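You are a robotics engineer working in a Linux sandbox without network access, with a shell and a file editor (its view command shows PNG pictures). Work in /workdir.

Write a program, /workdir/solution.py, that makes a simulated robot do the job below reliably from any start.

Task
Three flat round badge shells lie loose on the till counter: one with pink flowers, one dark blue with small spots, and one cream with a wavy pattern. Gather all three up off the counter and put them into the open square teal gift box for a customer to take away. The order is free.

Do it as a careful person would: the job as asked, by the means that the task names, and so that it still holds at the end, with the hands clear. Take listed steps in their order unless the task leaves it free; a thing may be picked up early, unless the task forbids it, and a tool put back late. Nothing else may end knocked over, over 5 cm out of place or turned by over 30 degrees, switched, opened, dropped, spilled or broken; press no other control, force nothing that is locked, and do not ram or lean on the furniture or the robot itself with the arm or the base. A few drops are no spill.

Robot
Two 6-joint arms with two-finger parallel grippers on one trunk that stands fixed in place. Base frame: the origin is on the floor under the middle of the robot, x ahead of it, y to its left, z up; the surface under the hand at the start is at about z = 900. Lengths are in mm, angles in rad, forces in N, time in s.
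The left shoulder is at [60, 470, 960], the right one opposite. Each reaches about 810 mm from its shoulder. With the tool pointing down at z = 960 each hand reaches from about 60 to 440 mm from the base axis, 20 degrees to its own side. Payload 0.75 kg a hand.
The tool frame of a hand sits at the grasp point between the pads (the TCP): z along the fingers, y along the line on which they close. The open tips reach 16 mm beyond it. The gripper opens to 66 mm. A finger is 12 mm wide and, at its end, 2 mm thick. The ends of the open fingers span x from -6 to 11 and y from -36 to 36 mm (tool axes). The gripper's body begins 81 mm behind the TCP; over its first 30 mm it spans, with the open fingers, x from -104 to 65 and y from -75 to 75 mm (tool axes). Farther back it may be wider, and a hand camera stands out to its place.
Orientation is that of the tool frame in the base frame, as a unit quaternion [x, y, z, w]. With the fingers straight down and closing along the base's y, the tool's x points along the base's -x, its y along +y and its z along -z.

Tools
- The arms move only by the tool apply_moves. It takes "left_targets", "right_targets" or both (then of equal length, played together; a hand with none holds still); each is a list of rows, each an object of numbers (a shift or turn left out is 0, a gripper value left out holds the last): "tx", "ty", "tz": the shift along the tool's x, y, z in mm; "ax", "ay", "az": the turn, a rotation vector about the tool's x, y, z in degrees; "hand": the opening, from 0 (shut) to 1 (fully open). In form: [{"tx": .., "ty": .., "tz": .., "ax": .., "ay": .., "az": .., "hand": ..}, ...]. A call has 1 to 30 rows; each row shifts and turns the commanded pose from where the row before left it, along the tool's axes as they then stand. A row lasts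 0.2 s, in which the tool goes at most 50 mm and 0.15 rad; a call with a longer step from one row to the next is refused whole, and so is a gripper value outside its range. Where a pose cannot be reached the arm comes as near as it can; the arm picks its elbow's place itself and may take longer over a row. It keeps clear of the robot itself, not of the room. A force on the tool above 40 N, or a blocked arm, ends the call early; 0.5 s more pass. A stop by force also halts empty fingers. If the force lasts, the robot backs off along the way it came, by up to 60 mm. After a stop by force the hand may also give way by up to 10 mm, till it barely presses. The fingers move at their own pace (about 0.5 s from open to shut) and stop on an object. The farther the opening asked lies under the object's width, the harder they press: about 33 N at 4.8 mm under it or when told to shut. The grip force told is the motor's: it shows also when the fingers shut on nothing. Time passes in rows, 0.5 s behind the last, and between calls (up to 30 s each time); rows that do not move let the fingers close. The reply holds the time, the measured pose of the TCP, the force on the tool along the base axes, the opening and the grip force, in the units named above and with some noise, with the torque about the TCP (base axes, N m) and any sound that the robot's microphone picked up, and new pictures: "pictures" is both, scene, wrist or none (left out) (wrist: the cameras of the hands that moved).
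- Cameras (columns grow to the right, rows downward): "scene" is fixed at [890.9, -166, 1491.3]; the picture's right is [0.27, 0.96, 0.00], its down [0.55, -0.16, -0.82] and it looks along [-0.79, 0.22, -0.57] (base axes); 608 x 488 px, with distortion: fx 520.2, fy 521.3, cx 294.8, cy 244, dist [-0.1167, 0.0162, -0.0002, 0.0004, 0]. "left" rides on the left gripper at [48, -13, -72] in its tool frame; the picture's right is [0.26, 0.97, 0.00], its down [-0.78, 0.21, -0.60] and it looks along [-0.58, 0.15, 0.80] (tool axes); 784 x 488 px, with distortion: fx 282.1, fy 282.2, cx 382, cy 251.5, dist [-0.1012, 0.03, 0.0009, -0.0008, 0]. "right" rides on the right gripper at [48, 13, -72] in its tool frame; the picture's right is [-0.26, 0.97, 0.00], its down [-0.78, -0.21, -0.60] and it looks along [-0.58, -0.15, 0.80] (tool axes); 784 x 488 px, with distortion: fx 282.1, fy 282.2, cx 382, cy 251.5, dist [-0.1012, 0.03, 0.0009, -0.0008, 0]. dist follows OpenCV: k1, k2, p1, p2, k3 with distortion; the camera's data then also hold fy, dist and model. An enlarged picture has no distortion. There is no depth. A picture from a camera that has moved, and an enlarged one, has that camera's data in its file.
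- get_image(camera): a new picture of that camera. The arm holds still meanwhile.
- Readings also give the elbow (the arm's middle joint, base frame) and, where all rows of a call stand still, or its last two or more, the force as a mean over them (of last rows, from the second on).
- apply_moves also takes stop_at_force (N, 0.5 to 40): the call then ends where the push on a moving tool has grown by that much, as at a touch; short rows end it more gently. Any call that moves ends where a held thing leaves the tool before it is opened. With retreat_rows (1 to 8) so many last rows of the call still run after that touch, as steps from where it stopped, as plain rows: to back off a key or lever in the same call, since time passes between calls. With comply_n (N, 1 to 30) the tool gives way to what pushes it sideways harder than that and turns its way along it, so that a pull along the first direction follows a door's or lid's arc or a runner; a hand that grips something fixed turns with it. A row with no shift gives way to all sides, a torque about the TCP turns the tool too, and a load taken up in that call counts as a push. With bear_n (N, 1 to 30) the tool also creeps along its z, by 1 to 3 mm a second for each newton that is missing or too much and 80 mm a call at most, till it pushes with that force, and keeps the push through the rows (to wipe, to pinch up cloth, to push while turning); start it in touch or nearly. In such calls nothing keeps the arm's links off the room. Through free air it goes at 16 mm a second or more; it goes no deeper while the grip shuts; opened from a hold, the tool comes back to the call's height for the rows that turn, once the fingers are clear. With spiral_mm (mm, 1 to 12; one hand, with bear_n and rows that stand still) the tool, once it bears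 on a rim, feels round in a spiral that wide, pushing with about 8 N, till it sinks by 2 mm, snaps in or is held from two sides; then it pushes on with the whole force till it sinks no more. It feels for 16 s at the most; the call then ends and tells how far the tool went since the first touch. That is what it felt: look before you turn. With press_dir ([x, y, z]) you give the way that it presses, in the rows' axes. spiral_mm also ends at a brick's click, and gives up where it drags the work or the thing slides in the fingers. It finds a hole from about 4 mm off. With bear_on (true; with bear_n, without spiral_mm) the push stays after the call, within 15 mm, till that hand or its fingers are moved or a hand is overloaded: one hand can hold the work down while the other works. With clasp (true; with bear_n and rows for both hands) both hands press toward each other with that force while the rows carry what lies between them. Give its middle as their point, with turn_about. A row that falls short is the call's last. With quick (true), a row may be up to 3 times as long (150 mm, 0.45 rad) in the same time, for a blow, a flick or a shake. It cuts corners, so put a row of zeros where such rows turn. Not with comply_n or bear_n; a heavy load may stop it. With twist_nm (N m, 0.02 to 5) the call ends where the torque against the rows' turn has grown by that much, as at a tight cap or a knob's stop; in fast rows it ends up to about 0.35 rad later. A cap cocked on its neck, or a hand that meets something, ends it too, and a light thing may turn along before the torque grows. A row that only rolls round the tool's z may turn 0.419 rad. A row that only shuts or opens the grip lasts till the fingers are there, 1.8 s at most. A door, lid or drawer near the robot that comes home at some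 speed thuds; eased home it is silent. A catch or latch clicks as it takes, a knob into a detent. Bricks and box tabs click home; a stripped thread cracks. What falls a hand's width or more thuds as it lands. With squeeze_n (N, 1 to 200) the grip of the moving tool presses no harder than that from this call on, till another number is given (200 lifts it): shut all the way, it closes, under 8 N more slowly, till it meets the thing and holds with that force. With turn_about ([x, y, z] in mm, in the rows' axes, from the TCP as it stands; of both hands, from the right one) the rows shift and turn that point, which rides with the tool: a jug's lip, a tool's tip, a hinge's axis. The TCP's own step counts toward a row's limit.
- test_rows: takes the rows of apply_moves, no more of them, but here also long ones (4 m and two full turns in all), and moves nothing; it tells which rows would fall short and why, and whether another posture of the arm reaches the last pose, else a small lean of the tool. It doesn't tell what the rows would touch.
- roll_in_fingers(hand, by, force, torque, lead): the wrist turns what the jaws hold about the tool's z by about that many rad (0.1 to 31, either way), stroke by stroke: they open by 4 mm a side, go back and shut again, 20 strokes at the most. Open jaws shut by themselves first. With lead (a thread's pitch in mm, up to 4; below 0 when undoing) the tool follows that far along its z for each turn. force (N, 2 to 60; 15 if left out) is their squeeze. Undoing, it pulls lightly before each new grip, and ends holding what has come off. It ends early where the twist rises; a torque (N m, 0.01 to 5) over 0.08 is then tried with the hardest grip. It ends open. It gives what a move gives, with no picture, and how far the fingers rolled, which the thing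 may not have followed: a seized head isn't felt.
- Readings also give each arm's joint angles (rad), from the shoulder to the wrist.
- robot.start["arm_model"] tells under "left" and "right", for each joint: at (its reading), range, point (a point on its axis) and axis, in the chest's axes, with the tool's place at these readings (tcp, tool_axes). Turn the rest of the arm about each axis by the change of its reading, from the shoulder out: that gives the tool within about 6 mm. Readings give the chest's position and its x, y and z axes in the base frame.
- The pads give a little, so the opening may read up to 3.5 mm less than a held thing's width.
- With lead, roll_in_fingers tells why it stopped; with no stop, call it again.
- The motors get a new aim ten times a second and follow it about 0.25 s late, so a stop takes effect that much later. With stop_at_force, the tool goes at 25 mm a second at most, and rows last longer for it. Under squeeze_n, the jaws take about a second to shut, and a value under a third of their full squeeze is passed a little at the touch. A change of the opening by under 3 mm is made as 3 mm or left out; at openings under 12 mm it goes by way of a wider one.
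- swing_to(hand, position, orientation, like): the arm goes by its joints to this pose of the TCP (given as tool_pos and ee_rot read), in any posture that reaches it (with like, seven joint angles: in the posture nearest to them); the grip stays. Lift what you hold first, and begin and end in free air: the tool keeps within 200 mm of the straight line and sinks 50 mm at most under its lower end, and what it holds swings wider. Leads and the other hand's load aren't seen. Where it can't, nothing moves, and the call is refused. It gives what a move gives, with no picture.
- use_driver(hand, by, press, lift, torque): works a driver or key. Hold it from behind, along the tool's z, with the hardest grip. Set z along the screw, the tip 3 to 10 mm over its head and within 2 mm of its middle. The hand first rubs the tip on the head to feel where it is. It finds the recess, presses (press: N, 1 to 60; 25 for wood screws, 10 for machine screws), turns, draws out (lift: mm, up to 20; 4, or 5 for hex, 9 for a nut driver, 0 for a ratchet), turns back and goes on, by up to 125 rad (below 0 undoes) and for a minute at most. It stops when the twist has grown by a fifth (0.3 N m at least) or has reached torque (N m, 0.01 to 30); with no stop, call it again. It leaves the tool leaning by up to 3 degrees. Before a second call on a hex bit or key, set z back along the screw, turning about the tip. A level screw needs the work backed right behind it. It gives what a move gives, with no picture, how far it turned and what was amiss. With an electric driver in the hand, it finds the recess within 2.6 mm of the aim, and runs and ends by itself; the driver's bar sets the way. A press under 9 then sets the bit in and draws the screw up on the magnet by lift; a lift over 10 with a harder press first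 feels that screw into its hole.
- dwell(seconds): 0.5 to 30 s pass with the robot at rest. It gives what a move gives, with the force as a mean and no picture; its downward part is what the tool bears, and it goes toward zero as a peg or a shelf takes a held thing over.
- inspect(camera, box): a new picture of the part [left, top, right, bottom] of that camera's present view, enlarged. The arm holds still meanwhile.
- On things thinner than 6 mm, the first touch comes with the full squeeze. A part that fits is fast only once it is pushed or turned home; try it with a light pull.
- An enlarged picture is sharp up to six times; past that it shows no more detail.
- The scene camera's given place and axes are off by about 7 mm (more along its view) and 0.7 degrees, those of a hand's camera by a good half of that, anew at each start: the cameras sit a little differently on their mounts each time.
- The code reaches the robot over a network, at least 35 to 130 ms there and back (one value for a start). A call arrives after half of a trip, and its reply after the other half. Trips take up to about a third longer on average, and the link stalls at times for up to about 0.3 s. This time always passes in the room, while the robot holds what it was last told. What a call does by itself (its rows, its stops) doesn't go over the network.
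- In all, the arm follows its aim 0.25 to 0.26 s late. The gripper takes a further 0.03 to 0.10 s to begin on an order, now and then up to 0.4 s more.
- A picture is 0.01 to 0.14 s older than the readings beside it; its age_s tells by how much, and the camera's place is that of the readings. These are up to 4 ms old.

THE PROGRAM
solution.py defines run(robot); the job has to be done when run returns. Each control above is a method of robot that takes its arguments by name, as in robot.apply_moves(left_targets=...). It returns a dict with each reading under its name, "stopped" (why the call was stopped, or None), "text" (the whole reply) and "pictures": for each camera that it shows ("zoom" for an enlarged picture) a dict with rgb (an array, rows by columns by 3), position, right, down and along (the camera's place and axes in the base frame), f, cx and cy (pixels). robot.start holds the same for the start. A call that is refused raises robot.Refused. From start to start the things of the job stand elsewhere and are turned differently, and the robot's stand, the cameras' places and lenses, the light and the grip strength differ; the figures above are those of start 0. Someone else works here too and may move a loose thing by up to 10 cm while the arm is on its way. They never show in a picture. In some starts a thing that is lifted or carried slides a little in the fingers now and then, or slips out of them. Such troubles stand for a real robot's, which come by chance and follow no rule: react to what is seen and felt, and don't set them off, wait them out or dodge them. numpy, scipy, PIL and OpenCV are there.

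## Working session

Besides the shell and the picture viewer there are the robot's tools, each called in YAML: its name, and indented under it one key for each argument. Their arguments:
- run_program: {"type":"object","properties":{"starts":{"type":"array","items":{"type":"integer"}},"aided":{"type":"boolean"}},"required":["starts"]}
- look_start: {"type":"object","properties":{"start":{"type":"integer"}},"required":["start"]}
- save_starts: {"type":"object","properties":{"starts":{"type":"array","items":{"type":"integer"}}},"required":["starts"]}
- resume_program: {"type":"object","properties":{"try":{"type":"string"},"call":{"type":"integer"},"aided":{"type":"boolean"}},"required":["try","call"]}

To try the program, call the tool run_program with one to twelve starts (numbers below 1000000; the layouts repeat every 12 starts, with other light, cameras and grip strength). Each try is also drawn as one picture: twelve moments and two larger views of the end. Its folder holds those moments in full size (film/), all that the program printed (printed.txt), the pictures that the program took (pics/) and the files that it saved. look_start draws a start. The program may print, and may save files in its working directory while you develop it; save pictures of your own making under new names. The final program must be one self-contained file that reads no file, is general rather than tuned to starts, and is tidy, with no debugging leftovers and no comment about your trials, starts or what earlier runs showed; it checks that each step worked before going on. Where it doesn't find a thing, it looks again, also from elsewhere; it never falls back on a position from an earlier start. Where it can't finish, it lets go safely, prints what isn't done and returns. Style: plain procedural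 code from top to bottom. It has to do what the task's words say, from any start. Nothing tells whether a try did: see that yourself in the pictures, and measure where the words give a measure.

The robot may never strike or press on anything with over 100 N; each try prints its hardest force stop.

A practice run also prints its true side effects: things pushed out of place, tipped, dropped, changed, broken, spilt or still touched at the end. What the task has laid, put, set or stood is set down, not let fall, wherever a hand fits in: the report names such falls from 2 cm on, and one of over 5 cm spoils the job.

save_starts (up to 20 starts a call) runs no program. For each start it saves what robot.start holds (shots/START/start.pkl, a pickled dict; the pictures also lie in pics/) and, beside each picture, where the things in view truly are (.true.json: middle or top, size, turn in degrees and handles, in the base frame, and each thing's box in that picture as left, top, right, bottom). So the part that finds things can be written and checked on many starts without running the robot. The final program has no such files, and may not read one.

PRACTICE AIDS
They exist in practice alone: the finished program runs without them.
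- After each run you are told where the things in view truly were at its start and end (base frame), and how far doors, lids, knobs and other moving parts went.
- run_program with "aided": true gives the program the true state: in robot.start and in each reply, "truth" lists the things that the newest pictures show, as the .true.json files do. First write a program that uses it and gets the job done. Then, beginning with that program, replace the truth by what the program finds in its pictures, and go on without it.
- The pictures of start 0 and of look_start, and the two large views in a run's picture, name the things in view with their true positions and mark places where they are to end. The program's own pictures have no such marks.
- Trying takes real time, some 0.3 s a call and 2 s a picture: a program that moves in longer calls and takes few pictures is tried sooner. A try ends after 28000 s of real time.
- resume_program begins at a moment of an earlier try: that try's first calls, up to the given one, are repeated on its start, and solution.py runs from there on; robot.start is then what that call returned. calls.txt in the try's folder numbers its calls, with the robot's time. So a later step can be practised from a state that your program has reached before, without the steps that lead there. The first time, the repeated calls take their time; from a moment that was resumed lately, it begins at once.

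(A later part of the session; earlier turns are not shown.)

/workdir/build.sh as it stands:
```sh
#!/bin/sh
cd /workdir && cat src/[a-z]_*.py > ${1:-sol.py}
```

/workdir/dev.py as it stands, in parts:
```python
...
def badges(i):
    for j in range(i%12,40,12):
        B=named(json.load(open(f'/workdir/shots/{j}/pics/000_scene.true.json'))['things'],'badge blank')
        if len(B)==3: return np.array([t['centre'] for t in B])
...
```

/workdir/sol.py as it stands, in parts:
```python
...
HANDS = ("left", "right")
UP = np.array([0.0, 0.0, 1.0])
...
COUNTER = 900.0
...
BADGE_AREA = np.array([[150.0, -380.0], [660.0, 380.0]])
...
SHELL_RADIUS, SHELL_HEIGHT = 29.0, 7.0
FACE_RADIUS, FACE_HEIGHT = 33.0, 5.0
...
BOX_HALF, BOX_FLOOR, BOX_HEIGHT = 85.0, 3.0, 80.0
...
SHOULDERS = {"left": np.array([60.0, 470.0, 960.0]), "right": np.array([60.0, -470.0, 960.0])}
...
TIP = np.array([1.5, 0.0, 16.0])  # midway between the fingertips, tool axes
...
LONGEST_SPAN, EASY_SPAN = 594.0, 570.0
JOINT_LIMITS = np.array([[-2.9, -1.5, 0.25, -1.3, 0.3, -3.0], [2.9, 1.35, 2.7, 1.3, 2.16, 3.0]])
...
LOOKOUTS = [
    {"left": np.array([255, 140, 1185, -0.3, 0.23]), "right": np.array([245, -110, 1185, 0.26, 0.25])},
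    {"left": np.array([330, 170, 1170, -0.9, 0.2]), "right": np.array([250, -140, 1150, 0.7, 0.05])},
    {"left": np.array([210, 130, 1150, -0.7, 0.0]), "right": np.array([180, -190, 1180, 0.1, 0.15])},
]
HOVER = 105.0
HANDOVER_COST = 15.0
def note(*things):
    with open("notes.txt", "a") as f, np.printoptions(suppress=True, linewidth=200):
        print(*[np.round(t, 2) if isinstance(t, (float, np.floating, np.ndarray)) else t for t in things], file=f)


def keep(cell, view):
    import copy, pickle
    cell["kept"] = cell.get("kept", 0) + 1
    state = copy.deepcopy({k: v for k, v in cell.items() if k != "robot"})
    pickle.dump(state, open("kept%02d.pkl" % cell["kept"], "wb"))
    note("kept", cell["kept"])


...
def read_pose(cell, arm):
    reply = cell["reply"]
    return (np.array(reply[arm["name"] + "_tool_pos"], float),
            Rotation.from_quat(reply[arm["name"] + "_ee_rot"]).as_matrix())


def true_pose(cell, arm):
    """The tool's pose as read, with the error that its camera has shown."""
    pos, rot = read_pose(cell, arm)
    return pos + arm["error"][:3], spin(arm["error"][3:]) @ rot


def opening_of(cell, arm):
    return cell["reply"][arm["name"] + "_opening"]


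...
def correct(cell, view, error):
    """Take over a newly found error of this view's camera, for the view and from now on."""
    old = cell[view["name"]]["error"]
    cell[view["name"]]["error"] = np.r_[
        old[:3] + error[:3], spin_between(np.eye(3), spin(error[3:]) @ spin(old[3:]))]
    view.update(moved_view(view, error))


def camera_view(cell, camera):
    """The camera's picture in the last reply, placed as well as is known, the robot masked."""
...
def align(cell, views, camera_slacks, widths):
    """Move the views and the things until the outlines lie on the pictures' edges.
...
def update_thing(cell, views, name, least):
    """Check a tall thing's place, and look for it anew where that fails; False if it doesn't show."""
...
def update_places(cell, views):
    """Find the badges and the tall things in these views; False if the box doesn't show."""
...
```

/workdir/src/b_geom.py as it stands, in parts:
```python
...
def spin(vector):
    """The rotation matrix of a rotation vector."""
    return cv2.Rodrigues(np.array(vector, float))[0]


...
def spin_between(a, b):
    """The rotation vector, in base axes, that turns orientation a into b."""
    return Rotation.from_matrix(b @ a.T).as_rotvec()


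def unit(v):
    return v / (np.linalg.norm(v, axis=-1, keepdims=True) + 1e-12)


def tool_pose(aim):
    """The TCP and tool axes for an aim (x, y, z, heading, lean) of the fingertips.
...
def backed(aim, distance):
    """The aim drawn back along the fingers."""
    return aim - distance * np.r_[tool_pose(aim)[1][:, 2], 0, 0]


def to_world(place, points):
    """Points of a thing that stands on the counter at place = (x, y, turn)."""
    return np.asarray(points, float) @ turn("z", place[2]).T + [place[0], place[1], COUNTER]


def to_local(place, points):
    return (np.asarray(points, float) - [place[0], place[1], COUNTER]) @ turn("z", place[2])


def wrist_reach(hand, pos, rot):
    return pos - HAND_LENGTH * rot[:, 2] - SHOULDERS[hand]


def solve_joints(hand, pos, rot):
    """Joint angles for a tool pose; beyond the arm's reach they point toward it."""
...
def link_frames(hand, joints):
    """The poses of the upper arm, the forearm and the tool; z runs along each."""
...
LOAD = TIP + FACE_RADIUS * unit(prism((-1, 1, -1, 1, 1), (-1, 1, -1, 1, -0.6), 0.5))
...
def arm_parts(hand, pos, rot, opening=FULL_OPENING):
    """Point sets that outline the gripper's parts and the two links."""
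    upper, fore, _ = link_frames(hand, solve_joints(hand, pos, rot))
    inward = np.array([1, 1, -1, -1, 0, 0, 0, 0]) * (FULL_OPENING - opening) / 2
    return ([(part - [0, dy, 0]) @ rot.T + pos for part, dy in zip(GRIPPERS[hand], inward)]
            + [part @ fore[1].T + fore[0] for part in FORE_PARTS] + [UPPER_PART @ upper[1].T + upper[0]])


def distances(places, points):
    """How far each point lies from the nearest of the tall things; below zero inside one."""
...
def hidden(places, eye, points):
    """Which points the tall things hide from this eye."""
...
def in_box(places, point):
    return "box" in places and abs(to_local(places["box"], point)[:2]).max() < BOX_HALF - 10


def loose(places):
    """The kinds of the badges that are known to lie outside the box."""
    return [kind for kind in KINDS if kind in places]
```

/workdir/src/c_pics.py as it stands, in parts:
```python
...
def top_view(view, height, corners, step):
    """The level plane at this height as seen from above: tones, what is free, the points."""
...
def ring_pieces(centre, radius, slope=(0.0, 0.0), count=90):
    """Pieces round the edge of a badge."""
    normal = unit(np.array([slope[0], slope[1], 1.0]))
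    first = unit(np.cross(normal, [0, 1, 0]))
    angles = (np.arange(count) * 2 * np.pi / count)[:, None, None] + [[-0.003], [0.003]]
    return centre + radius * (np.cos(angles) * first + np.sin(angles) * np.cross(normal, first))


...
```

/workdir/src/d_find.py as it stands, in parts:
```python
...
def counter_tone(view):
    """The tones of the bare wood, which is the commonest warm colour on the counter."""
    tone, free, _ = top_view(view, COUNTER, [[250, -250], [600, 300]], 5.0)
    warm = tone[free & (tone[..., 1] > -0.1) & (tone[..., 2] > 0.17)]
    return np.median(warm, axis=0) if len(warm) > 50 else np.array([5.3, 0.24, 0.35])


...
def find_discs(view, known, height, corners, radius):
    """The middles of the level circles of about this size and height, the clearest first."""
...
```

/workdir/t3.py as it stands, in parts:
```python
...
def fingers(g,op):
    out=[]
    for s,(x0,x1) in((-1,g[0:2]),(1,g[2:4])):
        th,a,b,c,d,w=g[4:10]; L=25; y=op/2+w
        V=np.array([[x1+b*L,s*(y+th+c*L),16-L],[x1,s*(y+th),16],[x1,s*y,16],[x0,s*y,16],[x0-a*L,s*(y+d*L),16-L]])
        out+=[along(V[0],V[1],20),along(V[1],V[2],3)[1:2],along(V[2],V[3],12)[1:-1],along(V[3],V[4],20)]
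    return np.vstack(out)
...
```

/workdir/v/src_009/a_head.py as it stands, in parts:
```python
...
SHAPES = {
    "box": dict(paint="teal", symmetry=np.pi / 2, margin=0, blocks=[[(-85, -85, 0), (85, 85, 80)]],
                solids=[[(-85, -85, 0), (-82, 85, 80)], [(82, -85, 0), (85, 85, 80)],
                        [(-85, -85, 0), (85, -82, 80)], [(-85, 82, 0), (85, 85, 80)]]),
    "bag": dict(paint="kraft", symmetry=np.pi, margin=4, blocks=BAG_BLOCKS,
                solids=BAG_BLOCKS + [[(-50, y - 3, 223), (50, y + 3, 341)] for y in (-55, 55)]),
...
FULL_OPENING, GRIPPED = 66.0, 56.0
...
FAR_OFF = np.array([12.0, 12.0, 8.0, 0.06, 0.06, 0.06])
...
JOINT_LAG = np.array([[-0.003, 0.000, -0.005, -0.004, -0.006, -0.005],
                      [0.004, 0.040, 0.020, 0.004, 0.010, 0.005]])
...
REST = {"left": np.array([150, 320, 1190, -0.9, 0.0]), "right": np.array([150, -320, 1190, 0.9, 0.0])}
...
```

```bash
cd /workdir && cat src/g_move.py src/h_job.py
```

```text
# ---------------------------------------------------------------- moving

def rows_between(a, b):
    """Rows that take the tool straight from pose a to pose b."""
    shift, twist = b[0] - a[0], a[1].T @ spin_between(a[1], b[1])
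    count = int(max(np.linalg.norm(shift) / 35, np.linalg.norm(twist) / 0.12)) + 1
    steps = [np.r_[shift @ a[1] @ spin(twist * k / count), np.degrees(twist)] / count
             for k in range(count)]
    return [dict(zip(("tx", "ty", "tz", "ax", "ay", "az"), step.tolist())) for step in steps]


def true_aim(cell, hand):
    """Where the fingertips are now, as an aim."""
    pos, rot = true_pose(cell, hand)
    heading = np.arctan2(-rot[0, 1], rot[1, 1])
    heading += 2 * np.pi * np.round((cell[hand]["aim"][3] - heading) / (2 * np.pi))
    return np.r_[pos + rot @ TIP, heading, np.arctan2(-rot[2, 0], -rot[2, 2])]


def play(cell, hand, rows, **options):
    """Run rows for one hand; False if the robot stopped on the way."""
    arm = cell[hand]
    for first in range(0, len(rows), 30):
        extra = options if first + 30 >= len(rows) else {}
        cell["reply"] = cell["robot"].apply_moves(**{hand + "_targets": rows[first:first + 30]}, **extra)
        if cell["reply"]["stopped"]:
            note("STOPPED", cell["reply"]["stopped"])
            arm.update(command=read_pose(cell, hand), aim=true_aim(cell, hand), in_step=False)
            return False
    return True


def follow(cell, hand, aims, touching=False, **options):
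    """Take the fingertips through these aims, leading each joint by what friction holds back."""
    arm, error, rows = cell[hand], cell["errors"][hand], []
    joints = solve_joints(hand, *read_pose(cell, hand))
    for aim in aims:
        pos, rot = tool_pose(aim)
        goal = solve_joints(hand, pos - error[:3], spin(-error[3:]) @ rot)
        down = goal < joints
        moves = (down == arm["down"]) | (abs(goal - joints) > 0.002)
        arm["down"], joints = np.where(moves, down, arm["down"]), np.where(moves, goal, joints)
        sent = joints - np.where(arm["down"], arm["lag"][1], arm["lag"][0])
        pose = link_frames(hand, sent)[2]
        rows += rows_between(arm["command"], pose)
        arm.update(command=pose, aim=aim)
    if not play(cell, hand, rows + [{}], **options):
        return False
    lag = solve_joints(hand, *read_pose(cell, hand)) - sent
    if not touching:
        sides = (arm["down"].astype(int), np.arange(6))
        arm["lag"][sides] += 0.8 * np.clip(lag - arm["lag"][sides], -0.02, 0.02)
    note("  at", hand, (aim * [1, 1, 1, 57.3, 57.3]).round(), "off", ((true_aim(cell, hand) - aim) * [1, 1, 1, 57.3, 57.3]).round(1),
         "lag", (lag * 1e3).round(), arm["down"] * 1, "F", np.round(cell["reply"][hand + "_force"]), "t", cell["reply"]["time"])
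    return True


def step_to(cell, hand, aim, size=12.0, **options):
    return follow(cell, hand, line(cell[hand]["aim"], aim, size), **options)


def travel(cell, hand, aim, **options):
    """Go to an aim in free air, round the tall things."""
    load = LOAD if cell[hand]["holds"] else None
    return follow(cell, hand, plan_route(cell["places"], hand, cell[hand]["aim"], aim, load), **options)


def set_fingers(cell, hand, opening):
    return play(cell, hand, [{"hand": opening}, {}])


def swing_to_rest(cell, hand):
    """Give the arm its resting pose outright, so that its command is known exactly."""
    pos, rot = tool_pose(REST[hand])
    cell["reply"] = cell["robot"].swing_to(hand=hand, position=pos.tolist(),
                                           orientation=Rotation.from_matrix(rot).as_quat().tolist())
    cell[hand].update(aim=REST[hand], command=(pos, rot), lag=JOINT_LAG.copy(),
                      down=np.zeros(6, bool), in_step=not cell["reply"]["stopped"])


def back_off(cell, hand, **options):
    """Draw the hand back along its fingers until it is above the box's rim."""
    aim = cell[hand]["aim"]
    rise = (COUNTER + HOVER - aim[2]) / np.cos(aim[4])
    if rise < 15 and not options:
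        return True
    path = [raised(hand, aim, distance) for distance in np.linspace(0, max(rise, 0), 9)[1:]]
    return follow(cell, hand, path, **options)


def go_to_rest(cell, hand):
    if not np.array_equal(cell[hand]["aim"], REST[hand]):
        back_off(cell, hand) and travel(cell, hand, REST[hand])
    if np.array_equal(cell[hand]["aim"], REST[hand]) and not cell[hand]["in_step"]:
        swing_to_rest(cell, hand)


# ---------------------------------------------------------------- the job

def survey(cell, lookout):
    """Look over the counter with all three cameras; False if the box doesn't show."""
    for hand in HANDS:
        back_off(cell, hand)
        if not cell[hand]["in_step"]:
            go_to_rest(cell, hand)
    for hand in sorted(HANDS, key=lambda each: cell[each]["aim"][2]):
        travel(cell, hand, lookout[hand])
    cell["reply"] = cell["robot"].apply_moves(left_targets=[{}], right_targets=[{}], pictures="both")
    keep(cell, None)
    views = [camera_view(cell, camera) for camera in ("scene",) + HANDS]
    box_seen = update_places(cell, views)
    cell["spots"] = bare_spots(views, cell["places"])
    note("SURVEY", box_seen, len(cell["spots"]), {k: v.round(2).tolist() for k, v in cell["places"].items()})
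    return box_seen


def working_views(cell, hand):
    keep(cell, None)
    return [camera_view(cell, "scene"), camera_view(cell, hand)]


def sight_badge(cell, hand, kind, widths):
    """Line the hand up with a badge and what is round it; False if they aren't where they were."""
    places, views = cell["places"], working_views(cell, hand)
    discs = find_discs(views[1], places, places[kind][2], places[kind][:2] + np.array([[-70], [70]]))
    discs = [disc for disc in discs if np.linalg.norm(disc - places[kind]) < 20]
    if not discs:
        note("NO DISC")
        return False
    correct(cell, views[1], np.r_[places[kind] - discs[0], 0, 0, 0])
    fits = align(cell, views, [FAR_OFF / 50, FAR_OFF / 2], widths)
    return fits[kind] > 0.6 and fits["box"] > 0.35


def miss_of(cell, hand, aim):
    """How far the fingertips are from an aim: along the tool's x, its y and the fingers."""
    pos, rot = true_pose(cell, hand)
    return (aim[:3] - pos) @ rot - TIP


def come_down(cell, hand, kind, grip):
    """Set the open fingers down round a badge, looking after every step; False if that fails."""
    places = cell["places"]
    heights = [50, 26, 13, -3]
    for _ in range(9):
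        height = heights.pop(0)
        grip = low_aim([*places[kind][:2], COUNTER], grip[3], grip[4])
        if room_at(places, hand, grip) < 0:
            note("NO ROOM")
            return False
        if not (step_to(cell, hand, backed(grip, height), touching=height < 0, pictures="both")
                and sight_badge(cell, hand, kind, (7, 4, 2))):
            return False
        ahead, aside, left = miss_of(cell, hand, low_aim([*places[kind][:2], COUNTER], grip[3], grip[4]))
        note("MISS", height, np.array([ahead, aside, left]), "roll", np.degrees(true_pose(cell, hand)[1][2, 1]), "room", room_at(places, hand, grip))
        if height == 13 and (abs(aside) > 2 or abs(ahead) > 5):
            heights.insert(0, 13)
        elif height < 0 and (abs(aside) > 4.5 or abs(ahead) > 8 or height < -8 and left > 2):
            heights = [13, -3]
        elif height < 0 and left > 1.5:
            heights = [height - 3]
        if not heights:
            return True
    return False


def still_holds(cell, hand):
    """Whether a badge is between the fingers; if not, they are opened."""
    if abs(opening_of(cell, hand) - GRIPPED) > 12 or cell["reply"][hand + "_grip_force"] < 3:
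        note("NOT HELD", opening_of(cell, hand), cell["reply"][hand + "_grip_force"])
        cell[hand]["holds"] = None
        set_fingers(cell, hand, 1.0)
    return cell[hand]["holds"] is not None


def pick_up(cell, hand, kind, grip):
    """Grip a badge by its rim and lift it; False if it isn't in the hand after that."""
    places, arm = cell["places"], cell[hand]
    if not (travel(cell, hand, raised(hand, grip, HOVER), pictures="both")
            and sight_badge(cell, hand, kind, (12, 7, 4, 2)) and come_down(cell, hand, kind, grip)):
        return False
    set_fingers(cell, hand, 0.0)
    note("GRIP", opening_of(cell, hand))
    arm["holds"] = kind
    del places[kind]
    if still_holds(cell, hand):
        back_off(cell, hand)
    return still_holds(cell, hand)


def lower_onto(cell, hand, spot, to_box):
    """Bring the held badge down on a spot, looking after every step; False if that fails."""
    places = cell["places"]
    box = places["box"]
    if not travel(cell, hand, raised(hand, spot, HOVER + 20), pictures="both"):
        return False
    for height in (92, 60, 25, -2, None):
        views = working_views(cell, hand)
        fits = align(cell, views, [FAR_OFF / 50, FAR_OFF / 2], (12, 7, 4, 2))
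        if fits["box"] < 0.4:
            note("BOX GONE")
            update_thing(cell, views, "box")
            return False
        if to_box:
            spot = np.r_[to_world(places["box"], to_local(box, spot[:3])),
                         spot[3] + places["box"][2] - box[2], spot[4]]
            box = places["box"]
        note("LOWER", miss_of(cell, hand, spot), opening_of(cell, hand), "room", room_at(places, hand, true_aim(cell, hand)))
        if height is None:
            return miss_of(cell, hand, spot)[2] < 15
        if not step_to(cell, hand, raised(hand, spot, height), touching=height < 0, pictures="both"):
            return False


def set_down(cell, hand, kind, grip, to_box):
    """Lay the held badge in the box, or where the other hand can take it; False if that fails."""
    places, load = cell["places"], level_load(grip[4])
    for attempt in range(6):
        spot = plan_box_spot(places, hand, kind, grip[4], load)[1] if to_box and attempt < 4 else None
        into_box = spot is not None
        if not into_box:
            spot = plan_handover(places, cell["spots"], hand, kind, grip[4], load)[1]
        if spot is None:
            spot = grip
        note("SPOT", into_box, spot * [1, 1, 1, 57.3, 57.3])
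        landed = lower_onto(cell, hand, spot, into_box)
        if not still_holds(cell, hand):
            return False
        if landed:
            break
        back_off(cell, hand)
    set_fingers(cell, hand, 1.0)
    cell[hand]["holds"] = None
    laid = true_aim(cell, hand)[:3]
    back_off(cell, hand, pictures="wrist")
    keep(cell, None)
    view = camera_view(cell, hand)
    discs = find_discs(view, places, spot[2] + FACE_HEIGHT, laid[:2] + np.array([[-70], [70]]))
    note("LAID", laid, discs)
    discs = [disc for disc in discs if np.linalg.norm(disc[:2] - laid[:2]) < 25]
    if discs:
        places[kind] = discs[0]
    return bool(discs)


def run(robot):
    cell = dict(robot=robot, reply=robot.start, places={},
                errors={camera: np.zeros(6) for camera in ("scene",) + HANDS})
    for hand in HANDS:
        cell[hand] = dict(mount=np.zeros(3), mount_fit=0.0, failed=[], holds=None, aim=REST[hand])
        play(cell, hand, rows_between(read_pose(cell, hand), tool_pose(REST[hand])))
        swing_to_rest(cell, hand)
    places, sure, fruitless = cell["places"], False, 0
    for _ in range(25):
        surveyed = not sure or len(boxed(places)) == len(KINDS)
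        if surveyed and not survey(cell, LOOKOUTS[fruitless % len(LOOKOUTS)]):
            fruitless += 1
            continue
        todo = [kind for kind in KINDS if kind in places and kind not in boxed(places)]
        if len(boxed(places)) == len(KINDS) or fruitless > 4:
            break
        job = choose_job(cell, todo)
        note("JOB", job)
        if job is None:
            sure, fruitless = False, fruitless + surveyed
            continue
        kind, hand, grip, to_box = job
        go_to_rest(cell, other_hand(hand))
        sure = pick_up(cell, hand, kind, grip) and set_down(cell, hand, kind, grip, to_box)
        if not sure:
            cell[hand]["failed"].append(grip)
    print("In the box:", boxed(places))
```

```bash
cd /workdir && cat > src/f_plan.py <<'EOF'


# ---------------------------------------------------------------- planning

def other_arm(cell, arm):
    return cell[HANDS[1 - HANDS.index(arm["name"])]]


def pose_to_read(arm, aim):
    """The tool's pose as it is read when the fingertips truly are at an aim."""
    pos, rot = tool_pose(aim)
    return pos - arm["error"][:3], spin(-arm["error"][3:]) @ rot


def joints_for(arm, aim):
    return solve_joints(arm["name"], *pose_to_read(arm, aim))


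def span_of(arm, aim):
    return np.linalg.norm(wrist_reach(arm["name"], *pose_to_read(arm, aim)))


def can_reach(arm, aim):
    if span_of(arm, aim) > LONGEST_SPAN:
        return False
    joints = joints_for(arm, aim)
    return np.all((JOINT_LIMITS[0] + 0.03 < joints) & (joints < JOINT_LIMITS[1] - 0.03))


def outward(arm, point):
    """The heading from the arm's shoulder to a point."""
    x, y = point[:2] - SHOULDERS[arm["name"]][:2]
    return np.arctan2(y, x)


def raised(arm, aim, distance):
    """The aim drawn back along the fingers, and toward the shoulder as far as the reach asks."""
    aim = backed(aim, distance)
    inward = -unit(wrist_reach(arm["name"], *tool_pose(aim)) * [1, 1, 0])
    for _ in range(60):
        if span_of(arm, aim) > LONGEST_SPAN - 1:
            aim[:3] += 2 * inward
        else:
            break
    return aim


def line(start, end, size=22.0):
    """Aims in even steps from behind the start up to the end."""
    count = int(max(np.linalg.norm(end[:3] - start[:3]) / size,
                    np.linalg.norm(end[3:] - start[3:]) / size * 200)) + 1
    return list(np.linspace(start, end, count + 1)[1:])


def low_aim(point, heading, lean):
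    """The aim at which the fingertips just touch the surface at this point."""
    return np.array([point[0], point[1], point[2] + 5 * abs(np.sin(lean)), heading, lean])


def room_at(places, arm, aim, load=None):
    """How near the arm, with what it holds (points in tool axes), comes to the tall things."""
    pos, rot = tool_pose(aim)
    parts = arm_parts(arm["name"], pos, rot) + ([] if load is None else [load @ rot.T + pos])
    return distances(places, np.vstack(parts)).min()


def boxed_points(cell):
    return [to_world(cell["places"]["box"], local) for _, local in cell["boxed"]]


def posture_cost(arm, aim):
    """What a posture costs before any obstacle is looked at."""
    if not can_reach(arm, aim):
        return np.inf
    span = max(span_of(arm, aim), span_of(arm, backed(aim, HOVER)) - 10)
    return 12 * abs(aim[4]) + 3 * joints_for(arm, aim)[5] ** 2 + max(0, span - EASY_SPAN) / 3


def room_cost(cell, arm, aim, load):
    """What it costs to come down on this aim near the tall things and the other badges."""
    places, room = cell["places"], np.inf
    for distance in np.linspace(0, HOVER, 5):
        step = raised(arm, aim, distance) if distance else aim
        room = min(room, room_at(places, arm, step, load))
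        if room < 1.5 or not can_reach(arm, step):
            return np.inf
    pos, rot = tool_pose(aim)
    tips = np.array([[x, y, TIP[2]] for x in (-4, 7) for y in (-36, 36)]) @ rot.T + pos
    gap = min([np.linalg.norm(tips[:, :2] - badge[:2], axis=1).min() - SHELL_RADIUS
               for badge in [places[kind] for kind in loose(places)] + boxed_points(cell)
               if np.linalg.norm(badge[:2] - aim[:2]) > 3 and badge[2] > aim[2]], default=np.inf)
    return (max(0, 18 - room) ** 2 / 10 + 2 * max(0, 9 - room) ** 2
            + np.clip(10 - gap, 0, 16) ** 2 / 5)


def cheapest(cell, arm, choices, load=None):
    """The cheapest of these (cost, aim) pairs, with posture and room counted in."""
    choices = [(cost + posture_cost(arm, aim), aim) for cost, aim in choices]
    best = (np.inf, None)
    for cost, aim in sorted(choices, key=lambda choice: choice[0]):
        if cost >= best[0]:
            break
        cost += room_cost(cell, arm, aim, load)
        if cost < best[0]:
            best = (cost, aim)
    return best


def plan_grip(cell, arm, point):
    """The best way to take a badge at this point; ways that have failed cost more."""
    choices = []
    for swing, lean in itertools.product(np.radians(np.arange(-165, 166, 7.5)),
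                                         np.radians(np.arange(-10, 31, 5))):
        aim = low_aim([point[0], point[1], COUNTER], outward(arm, point) + swing, lean)
        tried = sum(np.linalg.norm(old[:2] - aim[:2]) < 12 and abs(old[3] - aim[3]) < 0.3
                    for old in arm["failed"])
        choices.append((8 * tried, aim))
    return cheapest(cell, arm, choices)


def level_load(lean):
    """The rim of a badge that was gripped at this lean, in tool axes."""
    rim = ring_pieces(SHELL_HEIGHT / 2 * UP, SHELL_RADIUS + 1, count=24)[:, 0]
    return rim @ tool_pose(np.array([0, 0, 0, 0, lean]))[1] + TIP


def laying_choices(point, heading, grip_lean):
    """Costs and aims for laying a badge on this point; one that hangs askew touches sooner."""
    return [(60 * (lean - grip_lean) ** 2,
             low_aim(point + 0.6 * SHELL_RADIUS * abs(lean - grip_lean) * UP, heading, lean))
            for lean in np.radians(np.arange(-5, 26, 5))]


def plan_box_spot(cell, arm, grip_lean):
    """The best way to lay a held badge in the box: beside the others, or else across them."""
    choices = []
    for quarter, ahead in itertools.product(range(4), (-33, -24, -12, 0, 12, 24, 36)):
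        side = cell["places"]["box"] + [0, 0, quarter * np.pi / 2]
        point = to_world(side, [ahead, 0, BOX_FLOOR])
        heading = side[2] - 2 * np.pi * np.round((side[2] - outward(arm, point)) / (2 * np.pi))
        crowding = (36 - abs(ahead)) / 8
        for badge in boxed_points(cell):
            overlap = 2 * SHELL_RADIUS - np.linalg.norm(point[:2] - badge[:2])
            if overlap > 0:
                crowding += 3 + overlap ** 2 / 300
                point[2] = max(point[2], badge[2] + SHELL_HEIGHT - FACE_HEIGHT)
        choices += [(cost + crowding, aim) for cost, aim in laying_choices(point, heading, grip_lean)]
    return cheapest(cell, arm, choices, level_load(grip_lean))


def bare_spots(views, places):
    """Points (x, y, z, room) with a badge's room of bare wood round them in these views."""
    votes = 0
    for view in views:
        tone, free, points = top_view(view, COUNTER, BADGE_AREA, 3.0)
        off = abs(cv2.GaussianBlur(tone, (0, 0), 0.7) - counter_tone(view))
        wood = (off[..., 0] < 0.4) & (off[..., 1] < 0.17) & (off[..., 2] < 0.2)
        votes = votes + (free & ~hidden(places, view["pos"], points)) * np.where(wood, 1, -1)
    spots = np.dstack([points, 3.0 * ndimage.distance_transform_edt(np.pad(votes > 0, 1))[1:-1, 1:-1]])
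    return spots[::7, ::7][spots[::7, ::7, 3] > 45]


def plan_handover(cell, arm, grip_lean):
    """The best way to lay a held badge on the counter where the other hand can take it."""
    points, rooms = cell["spots"][:, :3], cell["spots"][:, 3]
    far = np.maximum(*[np.linalg.norm(points - SHOULDERS[hand], axis=1) for hand in HANDS])
    cramped = np.maximum(0, 90 - distances(cell["places"], points + 40 * UP)) + np.maximum(0, 70 - rooms)
    best = (np.inf, None)
    for point in points[np.argsort(far + cramped)][:6]:
        choices = [choice for swing in np.radians(np.arange(-90, 91, 15))
                   for choice in laying_choices(point, outward(arm, point) + swing, grip_lean)]
        cost, aim = cheapest(cell, arm, choices, level_load(grip_lean))
        if cost < best[0]:
            cost += plan_grip(cell, other_arm(cell, arm), point)[0]
        if cost < best[0]:
            best = (cost, aim)
    return best


def choose_job(cell):
    """The easiest next job as (kind, arm, grip, to_box), or None if no badge can be gripped."""
    places, best = cell["places"], (np.inf, None)
    nearer = cell[min(HANDS, key=lambda hand: np.linalg.norm(places["box"][:2] - SHOULDERS[hand][:2]))]
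    for arm, kind in itertools.product((nearer, other_arm(cell, nearer)), loose(places)):
        cost, grip = plan_grip(cell, arm, places[kind])
        note("grip", kind, arm["name"], cost, grip is not None and grip * [1, 1, 1, 57.3, 57.3])
        if cost >= best[0]:
            continue
        direct = cost + plan_box_spot(cell, arm, grip[4])[0]
        note("   box", direct)
        if direct < best[0]:
            best = (direct, (kind, arm, grip, True))
        if arm is not nearer and cost + HANDOVER_COST < best[0]:
            relayed = (cost + HANDOVER_COST + plan_handover(cell, arm, grip[4])[0]
                       + plan_box_spot(cell, nearer, np.radians(15))[0])
            note("   handover", relayed)
            if relayed < best[0]:
                best = (relayed, (kind, arm, grip, False))
    return best[1]


def plan_route(places, arm, end, load):
    """The lowest way from the arm's aim to another that keeps well clear of the tall things."""
    start = arm["aim"]
    ends = min(room_at(places, arm, aim, load) for aim in (start, end))
    routes = []
    for height in (0, 1030, 1070, 1110, 1160):
        a, b = [raised(arm, aim, height - aim[2]) if height > aim[2] else aim for aim in (start, end)]
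        midway = (a + b) / 2
        inward = midway - 50 * np.r_[unit(midway[:2] - SHOULDERS[arm["name"]][:2]), 0, 0, 0]
        routes += [[a, b], [a, inward, b], [a, np.r_[midway[:3], a[3:]], b], [a, np.r_[midway[:3], b[3:]], b]]
    best = (-np.inf, None)
    for corners in routes + [[LOOKOUTS[0][arm["name"]]]]:
        corners = [start] + corners + [end]
        route = [aim for a, b in zip(corners, corners[1:]) if np.any(a != b) for aim in line(a, b)] or [end]
        room = min(room_at(places, arm, aim, load) - 50 * (not can_reach(arm, aim)) for aim in route)
        if room >= min(30, ends - 1):
            return route
        if room > best[0]:
            best = (room, route)
    note("tight route", best[0], ends)
    return best[1]
EOF
grep -h "tight route" runs/009_*/notes.txt | head -20; cat conv.py; cat dev.py; cat t18.py | head -50
```

```text
import pickle, numpy as np
def load(f):
    c=pickle.load(open(f,'rb'))
    if 'errors' in c:
        from sol import in_box,to_local,KINDS
        c['scene']={}
        for k,e in c.pop('errors').items(): c[k].update(name=k,error=e)
        c['boxed']=[(k,to_local(c['places']['box'],c['places'][k])) for k in KINDS if k in c['places'] and in_box(c['places'],c['places'][k])]
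        for k,_ in c['boxed']: del c['places'][k]
    return c
def fresh(reply):
    return dict(reply=reply,places={},boxed=[],scene=dict(name='scene',error=np.zeros(6)),**{h:dict(name=h,error=np.zeros(6),mount=np.zeros(3),mount_fit=0,holds=None,failed=[]) for h in('left','right')})
import numpy as np, pickle, json, cv2
from PIL import Image
np.set_printoptions(precision=2,suppress=True,linewidth=200)
def start(i): return pickle.load(open(f'/workdir/shots/{i}/start.pkl','rb'))
def truth(i):
    T={}
    for c in ('scene','left','right'):
        for t in json.load(open(f'/workdir/shots/{i}/pics/000_{c}.true.json'))['things']:
            T[(t['name'],tuple(t['centre']))]=t
    return list(T.values())
def named(T,n): return [t for t in T if t['name']==n]
def sheet(ims,cols,name='t'):
    h=max(i.shape[0] for i in ims); w=max(i.shape[1] for i in ims)
    rows=-(-len(ims)//cols); out=np.zeros((rows*h,cols*w,3),np.uint8)
    for k,i in enumerate(ims):
        if i.ndim==2: i=np.dstack([i]*3)
        out[k//cols*h:k//cols*h+i.shape[0],k%cols*w:k%cols*w+i.shape[1]]=np.clip(i,0,255)
    Image.fromarray(out).save(f'/workdir/v/{name}.png')
from scipy.optimize import least_squares
from scipy.spatial.transform import Rotation as Rot
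from lib import proj
def moved(p,x):
    R=Rot.from_rotvec(x[3:6]).as_matrix(); q=dict(p)
    q['position']=p['position']+x[:3]
    for k in('right','down','along'): q[k]=R@p[k]
    return q
def corners(t):
    s=np.array(t['size'])/2; c=np.array([[a,b,d] for a in(-1,1) for b in(-1,1) for d in(-1,1)])*s
    P=Rot.from_euler('z',t['yaw'],degrees=True).apply(c)+t['centre']
    P[:,2]=np.where(c[:,2]<0,*t['foot_top_z']); return P
def bbox(p,P):
    uv=proj(p,P); return np.r_[uv.min(0),uv.max(0)]
def badges(i):
    for j in range(i%12,40,12):
        B=named(json.load(open(f'/workdir/shots/{j}/pics/000_scene.true.json'))['things'],'badge blank')
        if len(B)==3: return np.array([t['centre'] for t in B])
def true_scene(i):
    a=np.linspace(0,6.283,100)
    p=start(i)['pictures']['scene']; T=json.load(open(f'/workdir/shots/{i}/pics/000_scene.true.json'))['things']
    U=[t for t in T if t['name'] in('open gift box','order card')]; B=named(T,'badge blank')
    circ=lambda c:np.c_[33*np.cos(a)+c[0],33*np.sin(a)+c[1],0*a+905.5]
    def f(x):
        q=moved(p,x); o=np.array([.5,-.5,.5,-.5])*0
        return np.concatenate([bbox(q,corners(t))-t['box'] for t in U]+[bbox(q,circ(t['centre']))-t['box'] for t in B]+[x[:3]/15,x[3:6]/.02])
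    return moved(p,least_squares(f,np.zeros(6),x_scale=[1,1,1,.001,.001,.001]).x)
def wire(im,uvf,lo,hi,col,k=1):
    c=np.array([[a,b,d] for a in(lo[0],hi[0]) for b in(lo[1],hi[1]) for d in(lo[2],hi[2])],float); uv=(uvf(c)+.5)*k-.5
    for i in range(8):
        for j in(1,2,4):
            if not i&j: cv2.line(im,tuple(np.int32(uv[i]*16)),tuple(np.int32(uv[i|j]*16)),col,1,cv2.LINE_AA,4)
from dev import *
import sol
from sol import *
import time,sys
D=pickle.load(open('v/aligned.pkl','rb'))
for i,views,T in D:
    if sys.argv[1:] and str(i) not in sys.argv[1:]: continue
    sol.note=lambda *a:0
    T=dict(T); cell=dict(places=T,spots=bare_spots(views,T),left=dict(failed=[]),right=dict(failed=[])); print('start',i,len(cell['spots'])); t=time.time()
    for n in range(7):
        todo=[k for k in KINDS if not in_box(T,T[k])]
        if not todo: break
        job=choose_job(cell,todo)
        if job is None: print('   NONE',todo); break
        k,h,g,box=job; load=level_load(g[4]); c=plan_grip(T,h,k,T[k])[0]
        c2,aim=plan_box_spot(T,h,k,g[4],load) if box else plan_handover(T,cell['spots'],h,k,g[4],load)
        rm=lambda a,l=None:min(room_at(T,h,backed(a,d),l) for d in(0,25,50,75))
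        sol.note=lambda *a:print('      ',*a)
        r=[plan_route(T,h,a,b,l) for a,b,l in((LOOKOUTS[0][h],raised(h,g,HOVER),None),(raised(h,g,HOVER),raised(h,aim,HOVER),load),(raised(h,aim,HOVER),LOOKOUTS[0][h],None))]
        sol.note=lambda *a:0
        print('   %-9s %-5s'%(k,h),(g*[1,1,1,57.3,57.3]).round()[[0,1,3,4]],'c %.0f room %.0f span %.0f ->'%(c,rm(g),span_of(h,g)),'box' if box else 'relay',(aim*[1,1,1,57.3,57.3]).round()[[0,1,3,4]],'c %.0f room %.0f'%(c2,rm(aim,load)),'top %.0f'%max(a[2] for a in r[1]))
        T[k]=np.r_[aim[:2],905]
    print('   %.1f s'%(time.time()-t))
```

```bash
cd /workdir && cat > src/g_move.py <<'EOF'


# ---------------------------------------------------------------- moving

def rows_between(a, b):
    """Rows that take the tool straight from pose a to pose b."""
    shift, twist = b[0] - a[0], a[1].T @ spin_between(a[1], b[1])
    count = int(max(np.linalg.norm(shift) / 35, np.linalg.norm(twist) / 0.12)) + 1
    steps = [np.r_[shift @ a[1] @ spin(twist * k / count), np.degrees(twist)] / count
             for k in range(count)]
    return [dict(zip(("tx", "ty", "tz", "ax", "ay", "az"), step.tolist())) for step in steps]


def read_joints(cell, arm):
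    return solve_joints(arm["name"], *read_pose(cell, arm))


def true_aim(cell, arm):
    """Where the fingertips are now, as an aim."""
    pos, rot = true_pose(cell, arm)
    heading = np.arctan2(-rot[0, 1], rot[1, 1])
    heading += 2 * np.pi * np.round((arm["aim"][3] - heading) / (2 * np.pi))
    return np.r_[pos + rot @ TIP, heading, np.arctan2(-rot[2, 0], -rot[2, 2])]


def settle(cell, arm):
    """Command the pose that the arm is in, so that the rows start from a known command."""
    name, robot, reply = arm["name"], cell["robot"], cell["reply"]
    arm.update(command=read_pose(cell, arm), aim=true_aim(cell, arm))
    try:
        cell["reply"] = robot.swing_to(hand=name, position=list(reply[name + "_tool_pos"]),
                                       orientation=list(reply[name + "_ee_rot"]),
                                       like=list(reply[name + "_joint angles"]))
    except robot.Refused:
        print("The", name, "arm's command is only roughly known.")


def play(cell, arm, rows, **options):
    """Run rows for one hand; False if the robot stopped on the way."""
    for first in range(0, len(rows), 30):
        targets = {arm["name"] + "_targets": rows[first:first + 30]}
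        cell["reply"] = cell["robot"].apply_moves(**targets, **(options if first + 30 >= len(rows) else {}))
        if cell["reply"]["stopped"]:
            note("STOPPED", cell["reply"]["stopped"])
            arm.update(command=read_pose(cell, arm), aim=true_aim(cell, arm))
            return False
    return True


def lag_of(cell, arm):
    """How far each joint rests from its command."""
    return read_joints(cell, arm) - solve_joints(arm["name"], *arm["command"])


def turn_joints(cell, arm, goals, aim, **options):
    """Reach an aim by way of these joint angles, leading each by what friction holds back."""
    joints, rows = read_joints(cell, arm), []
    for goal in goals:
        down = goal < joints
        moves = (down == arm["down"]) | (abs(goal - joints) > 0.002)
        arm["down"], joints = np.where(moves, down, arm["down"]), np.where(moves, goal, joints)
        sent = np.clip(joints - np.where(arm["down"], arm["lag"][1], arm["lag"][0]), *JOINT_LIMITS)
        pose = link_frames(arm["name"], sent)[2]
        rows += rows_between(arm["command"], pose)
        arm["command"] = pose
    arm["aim"] = aim
    if not play(cell, arm, rows + [{}], **options):
        return False
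    note("  at", arm["name"], (aim * [1, 1, 1, 57.3, 57.3]).round(), "off", ((true_aim(cell, arm) - aim) * [1, 1, 1, 57.3, 57.3]).round(1), "lag", (lag_of(cell, arm) * 1e3).round(), arm["down"] * 1, "F", np.round(cell["reply"][arm["name"] + "_force"]), "t", cell["reply"]["time"])
    if abs(lag_of(cell, arm)).max() > 0.12:
        note("SETTLE")
        settle(cell, arm)
        return False
    return True


def follow(cell, arm, aims, **options):
    """Take the fingertips through these aims; False if they didn't get there."""
    return turn_joints(cell, arm, [joints_for(arm, aim) for aim in aims], aims[-1], **options)


def step_to(cell, arm, aim, touching):
    """Make a short, exact move in which no joint turns back, and take pictures after it."""
    count = len(line(arm["aim"], aim, 12))
    goals = np.linspace(read_joints(cell, arm), joints_for(arm, aim), count + 1)[1:]
    if not turn_joints(cell, arm, goals, aim, pictures="both"):
        return False
    if not touching:
        sides = (arm["down"].astype(int), np.arange(6))
        arm["lag"][sides] += 0.8 * np.clip(lag_of(cell, arm) - arm["lag"][sides], -0.02, 0.02)
    return True


def travel(cell, arm, aim, **options):
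    """Go to an aim in free air, round the tall things."""
    route = plan_route(cell["places"], arm, aim, LOAD if arm["holds"] else None)
    return follow(cell, arm, route, **options)


def back_off(cell, arm, **options):
    """Draw the hand back along its fingers until it is above the box's rim."""
    rise = max(0, COUNTER + HOVER - arm["aim"][2]) / np.cos(arm["aim"][4])
    if rise < 10 and not options:
        return True
    return follow(cell, arm, [raised(arm, arm["aim"], rise * k / 8) for k in range(1, 9)], **options)


def withdraw(cell, arm, aim):
    """Take the hand up and away to a high aim, trying again after a stop."""
    for _ in range(3):
        if np.array_equal(arm["aim"], aim) or back_off(cell, arm) and travel(cell, arm, aim):
            return True
    return False


def set_fingers(cell, arm, opening):
    return play(cell, arm, [{"hand": opening}, {}])
EOF
cat > src/h_job.py <<'EOF'


# ---------------------------------------------------------------- the job

def survey(cell, lookout):
    """Look over the counter with all three cameras; False if the box doesn't show."""
    for hand in sorted(HANDS, key=lambda each: cell[each]["aim"][2]):
        withdraw(cell, cell[hand], lookout[hand])
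    cell["reply"] = cell["robot"].apply_moves(left_targets=[{}], right_targets=[{}], pictures="both")
    keep(cell, None)
    views = [camera_view(cell, camera) for camera in ("scene",) + HANDS]
    box_seen = update_places(cell, views)
    cell["spots"] = bare_spots(views, cell["places"])
    note("SURVEY", box_seen, len(cell["spots"]), {k: v.round(2).tolist() for k, v in cell["places"].items()}, [(k, v.round().tolist()) for k, v in cell["boxed"]])
    return box_seen


def working_views(cell, arm):
    keep(cell, None)
    return [camera_view(cell, "scene"), camera_view(cell, arm["name"])]


def disc_near(cell, view, kind, point, leeway):
    """The middle of the badge that shows within this distance of a point, or None."""
    discs = find_discs(view, cell["places"], point[2], point[:2] + np.array([[-70], [70]]), RADII[kind])
    note("discs", point, [(d - point).round(1).tolist() for d in discs])
    return next((disc for disc in discs if np.linalg.norm(disc - point) < leeway), None)


def sight_badge(cell, arm, kind, leeway, widths):
    """Line the hand up with a badge and what is round it; False if they aren't where they were."""
    places, views = cell["places"], working_views(cell, arm)
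    disc = disc_near(cell, views[1], kind, places[kind], leeway)
    if disc is None:
        note("NO DISC")
        return False
    correct(cell, views[1], np.r_[places[kind] - disc, 0, 0, 0])
    fits = align(cell, views, [FAR_OFF / 50, FAR_OFF / 2], widths)
    return fits[kind] > 0.6 and fits["box"] > 0.35


def miss_of(cell, arm, aim):
    """How far the fingertips are from an aim: along the tool's x, its y and the fingers."""
    pos, rot = true_pose(cell, arm)
    return (aim[:3] - pos) @ rot - TIP


def come_down(cell, arm, kind, grip):
    """Set the open fingers down round a badge, looking after every step; False if that fails."""
    places, heights = cell["places"], [50, 26, 13, -3]
    for _ in range(9):
        height = heights.pop(0)
        grip = low_aim([*places[kind][:2], COUNTER], grip[3], grip[4])
        if room_at(places, arm, grip) < 0:
            note("NO ROOM")
            return False
        if not (step_to(cell, arm, raised(arm, grip, height) if height > 20 else backed(grip, height), height < 0)
                and sight_badge(cell, arm, kind, 12, (7, 4, 2))):
            return False
        ahead, aside, above = miss_of(cell, arm, low_aim([*places[kind][:2], COUNTER], grip[3], grip[4]))
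        note("MISS", height, np.array([ahead, aside, above]), "roll", np.degrees(true_pose(cell, arm)[1][2, 1]), "room", room_at(places, arm, grip))
        if height == 13 and (abs(aside) > 2 or abs(ahead) > 5):
            heights.insert(0, 13)
        elif height < 0 and (abs(aside) > 4.5 or abs(ahead) > 8 or height < -8 and above > 2):
            heights = [13, -3]
        elif height < 0 and above > 1.5:
            heights = [height - 3]
        if not heights:
            return True
    return False


def still_holds(cell, arm):
    """Whether a badge is between the fingers; if not, they are opened."""
    if abs(opening_of(cell, arm) - GRIPPED) > 12 or cell["reply"][arm["name"] + "_grip_force"] < 3:
        note("NOT HELD", opening_of(cell, arm), cell["reply"][arm["name"] + "_grip_force"])
        let_go(cell, arm)
    return arm["holds"] is not None


def let_go(cell, arm):
    set_fingers(cell, arm, 1.0)
    arm["holds"] = None


def pick_up(cell, arm, kind, grip):
    """Grip a badge by its rim and lift it; False if it isn't in the hand after that."""
    if not (travel(cell, arm, raised(arm, grip, HOVER), pictures="both")
            and sight_badge(cell, arm, kind, 20, (12, 7, 4, 2)) and come_down(cell, arm, kind, grip)):
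        return False
    set_fingers(cell, arm, 0.0)
    note("GRIP", opening_of(cell, arm))
    arm["holds"] = kind
    del cell["places"][kind]
    if still_holds(cell, arm):
        back_off(cell, arm)
    return still_holds(cell, arm)


def lower_onto(cell, arm, spot, to_box):
    """Bring the held badge down on a spot, looking after every step; False if that fails."""
    places, box = cell["places"], cell["places"]["box"]
    if not travel(cell, arm, raised(arm, spot, HOVER + 20), pictures="both"):
        return False
    for height in (92, 60, 25, -2, None):
        views = working_views(cell, arm)
        if align(cell, views, [FAR_OFF / 50, FAR_OFF / 2], (12, 7, 4, 2))["box"] < 0.4:
            note("BOX GONE")
            update_thing(cell, views, "box", 0.4)
            return False
        if to_box:
            spot = np.r_[to_world(places["box"], to_local(box, spot[:3])),
                         spot[3] + places["box"][2] - box[2], spot[4]]
            box = places["box"]
        note("LOWER", miss_of(cell, arm, spot), opening_of(cell, arm), "room", room_at(places, arm, true_aim(cell, arm)))
        if height is None:
            return miss_of(cell, arm, spot)[2] < 15
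        if not step_to(cell, arm, raised(arm, spot, height), height < 0):
            return False


def release(cell, arm, spot):
    """Let go of the badge and look where it lies; False if it doesn't show there."""
    places, kind = cell["places"], arm["holds"]
    laid = np.r_[true_aim(cell, arm)[:2], spot[2] + FACE_HEIGHT]
    let_go(cell, arm)
    disc = None
    if back_off(cell, arm, pictures="wrist"):
        keep(cell, None)
        disc = disc_near(cell, camera_view(cell, arm["name"]), kind, laid, 25)
    note("LAID", laid, disc)
    if in_box(places, laid):
        cell["boxed"].append((kind, to_local(places["box"], laid if disc is None else disc)))
    elif disc is not None:
        places[kind] = np.r_[disc[:2], COUNTER + FACE_HEIGHT]
    return disc is not None


def put_back(cell, arm, grip):
    """Lay the held badge down where it was taken from, by touch alone."""
    back_off(cell, arm) and travel(cell, arm, raised(arm, grip, HOVER))
    down = line(arm["aim"], np.r_[arm["aim"][:2], COUNTER - 3, arm["aim"][3:]] if not np.array_equal(
        arm["aim"], raised(arm, grip, HOVER)) else backed(grip, -3), 10)
    follow(cell, arm, down)
    let_go(cell, arm)


def set_down(cell, arm, grip, to_box):
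    """Lay the held badge in the box, or where the other hand can take it; False if that fails."""
    for _ in range(4):
        spot = plan_box_spot(cell, arm, grip[4])[1] if to_box else None
        if spot is None:
            to_box, spot = False, plan_handover(cell, arm, grip[4])[1]
        if spot is None:
            break
        note("SPOT", to_box, spot * [1, 1, 1, 57.3, 57.3])
        landed = lower_onto(cell, arm, spot, to_box)
        if not still_holds(cell, arm):
            return False
        if landed:
            return release(cell, arm, spot)
        back_off(cell, arm)
    put_back(cell, arm, grip)
    return False


def all_boxed(cell):
    return len(cell["boxed"]) >= len(PRINTS) and not loose(cell["places"])


def gather(cell):
    """Work until a look shows all badges in the box; False if looking again brings nothing more."""
    places, sure, fruitless = cell["places"], False, 0
    for _ in range(40):
        if not sure:
            box_seen = survey(cell, LOOKOUTS[fruitless % len(LOOKOUTS)])
            if box_seen and all_boxed(cell):
                return True
            sure = box_seen and (SHAPES.keys() <= places.keys() or fruitless >= len(LOOKOUTS))
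        job = choose_job(cell) if sure else None
        if job is None:
            sure, fruitless = False, fruitless + 1
            if fruitless == 2 * len(LOOKOUTS):
                break
            continue
        kind, arm, grip, to_box = job
        note("JOB", kind, arm["name"], grip * [1, 1, 1, 57.3, 57.3], to_box)
        idle = other_arm(cell, arm)
        done = (withdraw(cell, idle, REST[idle["name"]]) and pick_up(cell, arm, kind, grip)
                and set_down(cell, arm, grip, to_box))
        if not done:
            arm["failed"].append(grip)
        sure, fruitless = done and bool(loose(places)), 0
    return False


def run(robot):
    cell = dict(robot=robot, reply=robot.start, places={}, boxed=[],
                scene=dict(name="scene", error=np.zeros(6)))
    for hand in HANDS:
        cell[hand] = dict(name=hand, error=np.zeros(6), mount=np.zeros(3), mount_fit=0.0, holds=None,
                          aim=np.zeros(5), lag=JOINT_LAG.copy(), down=np.zeros(6, bool), failed=[])
        settle(cell, cell[hand])
    if gather(cell):
        print("All three badge shells lie in the gift box.")
        return
    for hand in HANDS:
        withdraw(cell, cell[hand], REST[hand])
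    print("Not done: only", len(cell["boxed"]), "of the three badge shells are known to lie in the gift box.",
          "Seen outside of it:", ", ".join(loose(cell["places"])) or "none")
EOF
./build.sh
ls runs | head -40; grep -h "NO DISC\|SURVEY" runs/009_start24/notes.txt | cut -c1-260
```

```text
003_start0
004_start2
004_start4
004_start5
005_start2
005_start4
005_start5
006_start14
006_start18
007_start0
007_start1
007_start15
007_start16
007_start22
007_start35
007_start5
007_start7
007_start8
007_start9
008_start16
009_start24
009_start25
009_start26
009_start27
009_start28
009_start29
009_start30
009_start31
009_start32
009_start33
009_start34
009_start35
010_start25
SURVEY True 51 {'printer': [550.76, 170.6, 6.3], 'box': [326.22, -95.06, 0.2], 'flowered': [286.81, 69.72, 905.57], 'dark blue': [390.91, 58.45, 904.72], 'cream': [472.03, 38.0, 905.14], 'bag': [382.22, -322.99, -0.0]}
SURVEY True 75 {'printer': [555.84, 168.16, 6.28], 'box': [328.76, -95.71, 0.2], 'bag': [381.06, -325.39, -0.01], 'flowered': [354.57, -86.81, 912.0], 'cream': [475.69, 36.05, 905.14], 'dark blue': [332.84, -130.28, 912.58]}
SURVEY True 71 {'printer': [557.45, 167.08, 6.28], 'box': [329.05, -97.26, 0.19], 'bag': [379.63, -327.87, -0.02], 'flowered': [354.06, -88.48, 911.22], 'dark blue': [332.89, -132.06, 913.66], 'cream': [476.12, 21.7, 905.43]}
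SURVEY True 95 {'printer': [555.94, 172.21, -0.01], 'box': [341.72, -90.18, 0.18], 'bag': [392.25, -321.03, -0.02], 'flowered': [367.22, -78.78, 911.47], 'dark blue': [338.86, -130.03, 911.81], 'cream': [337.62, -132.95, 910.41]}
```

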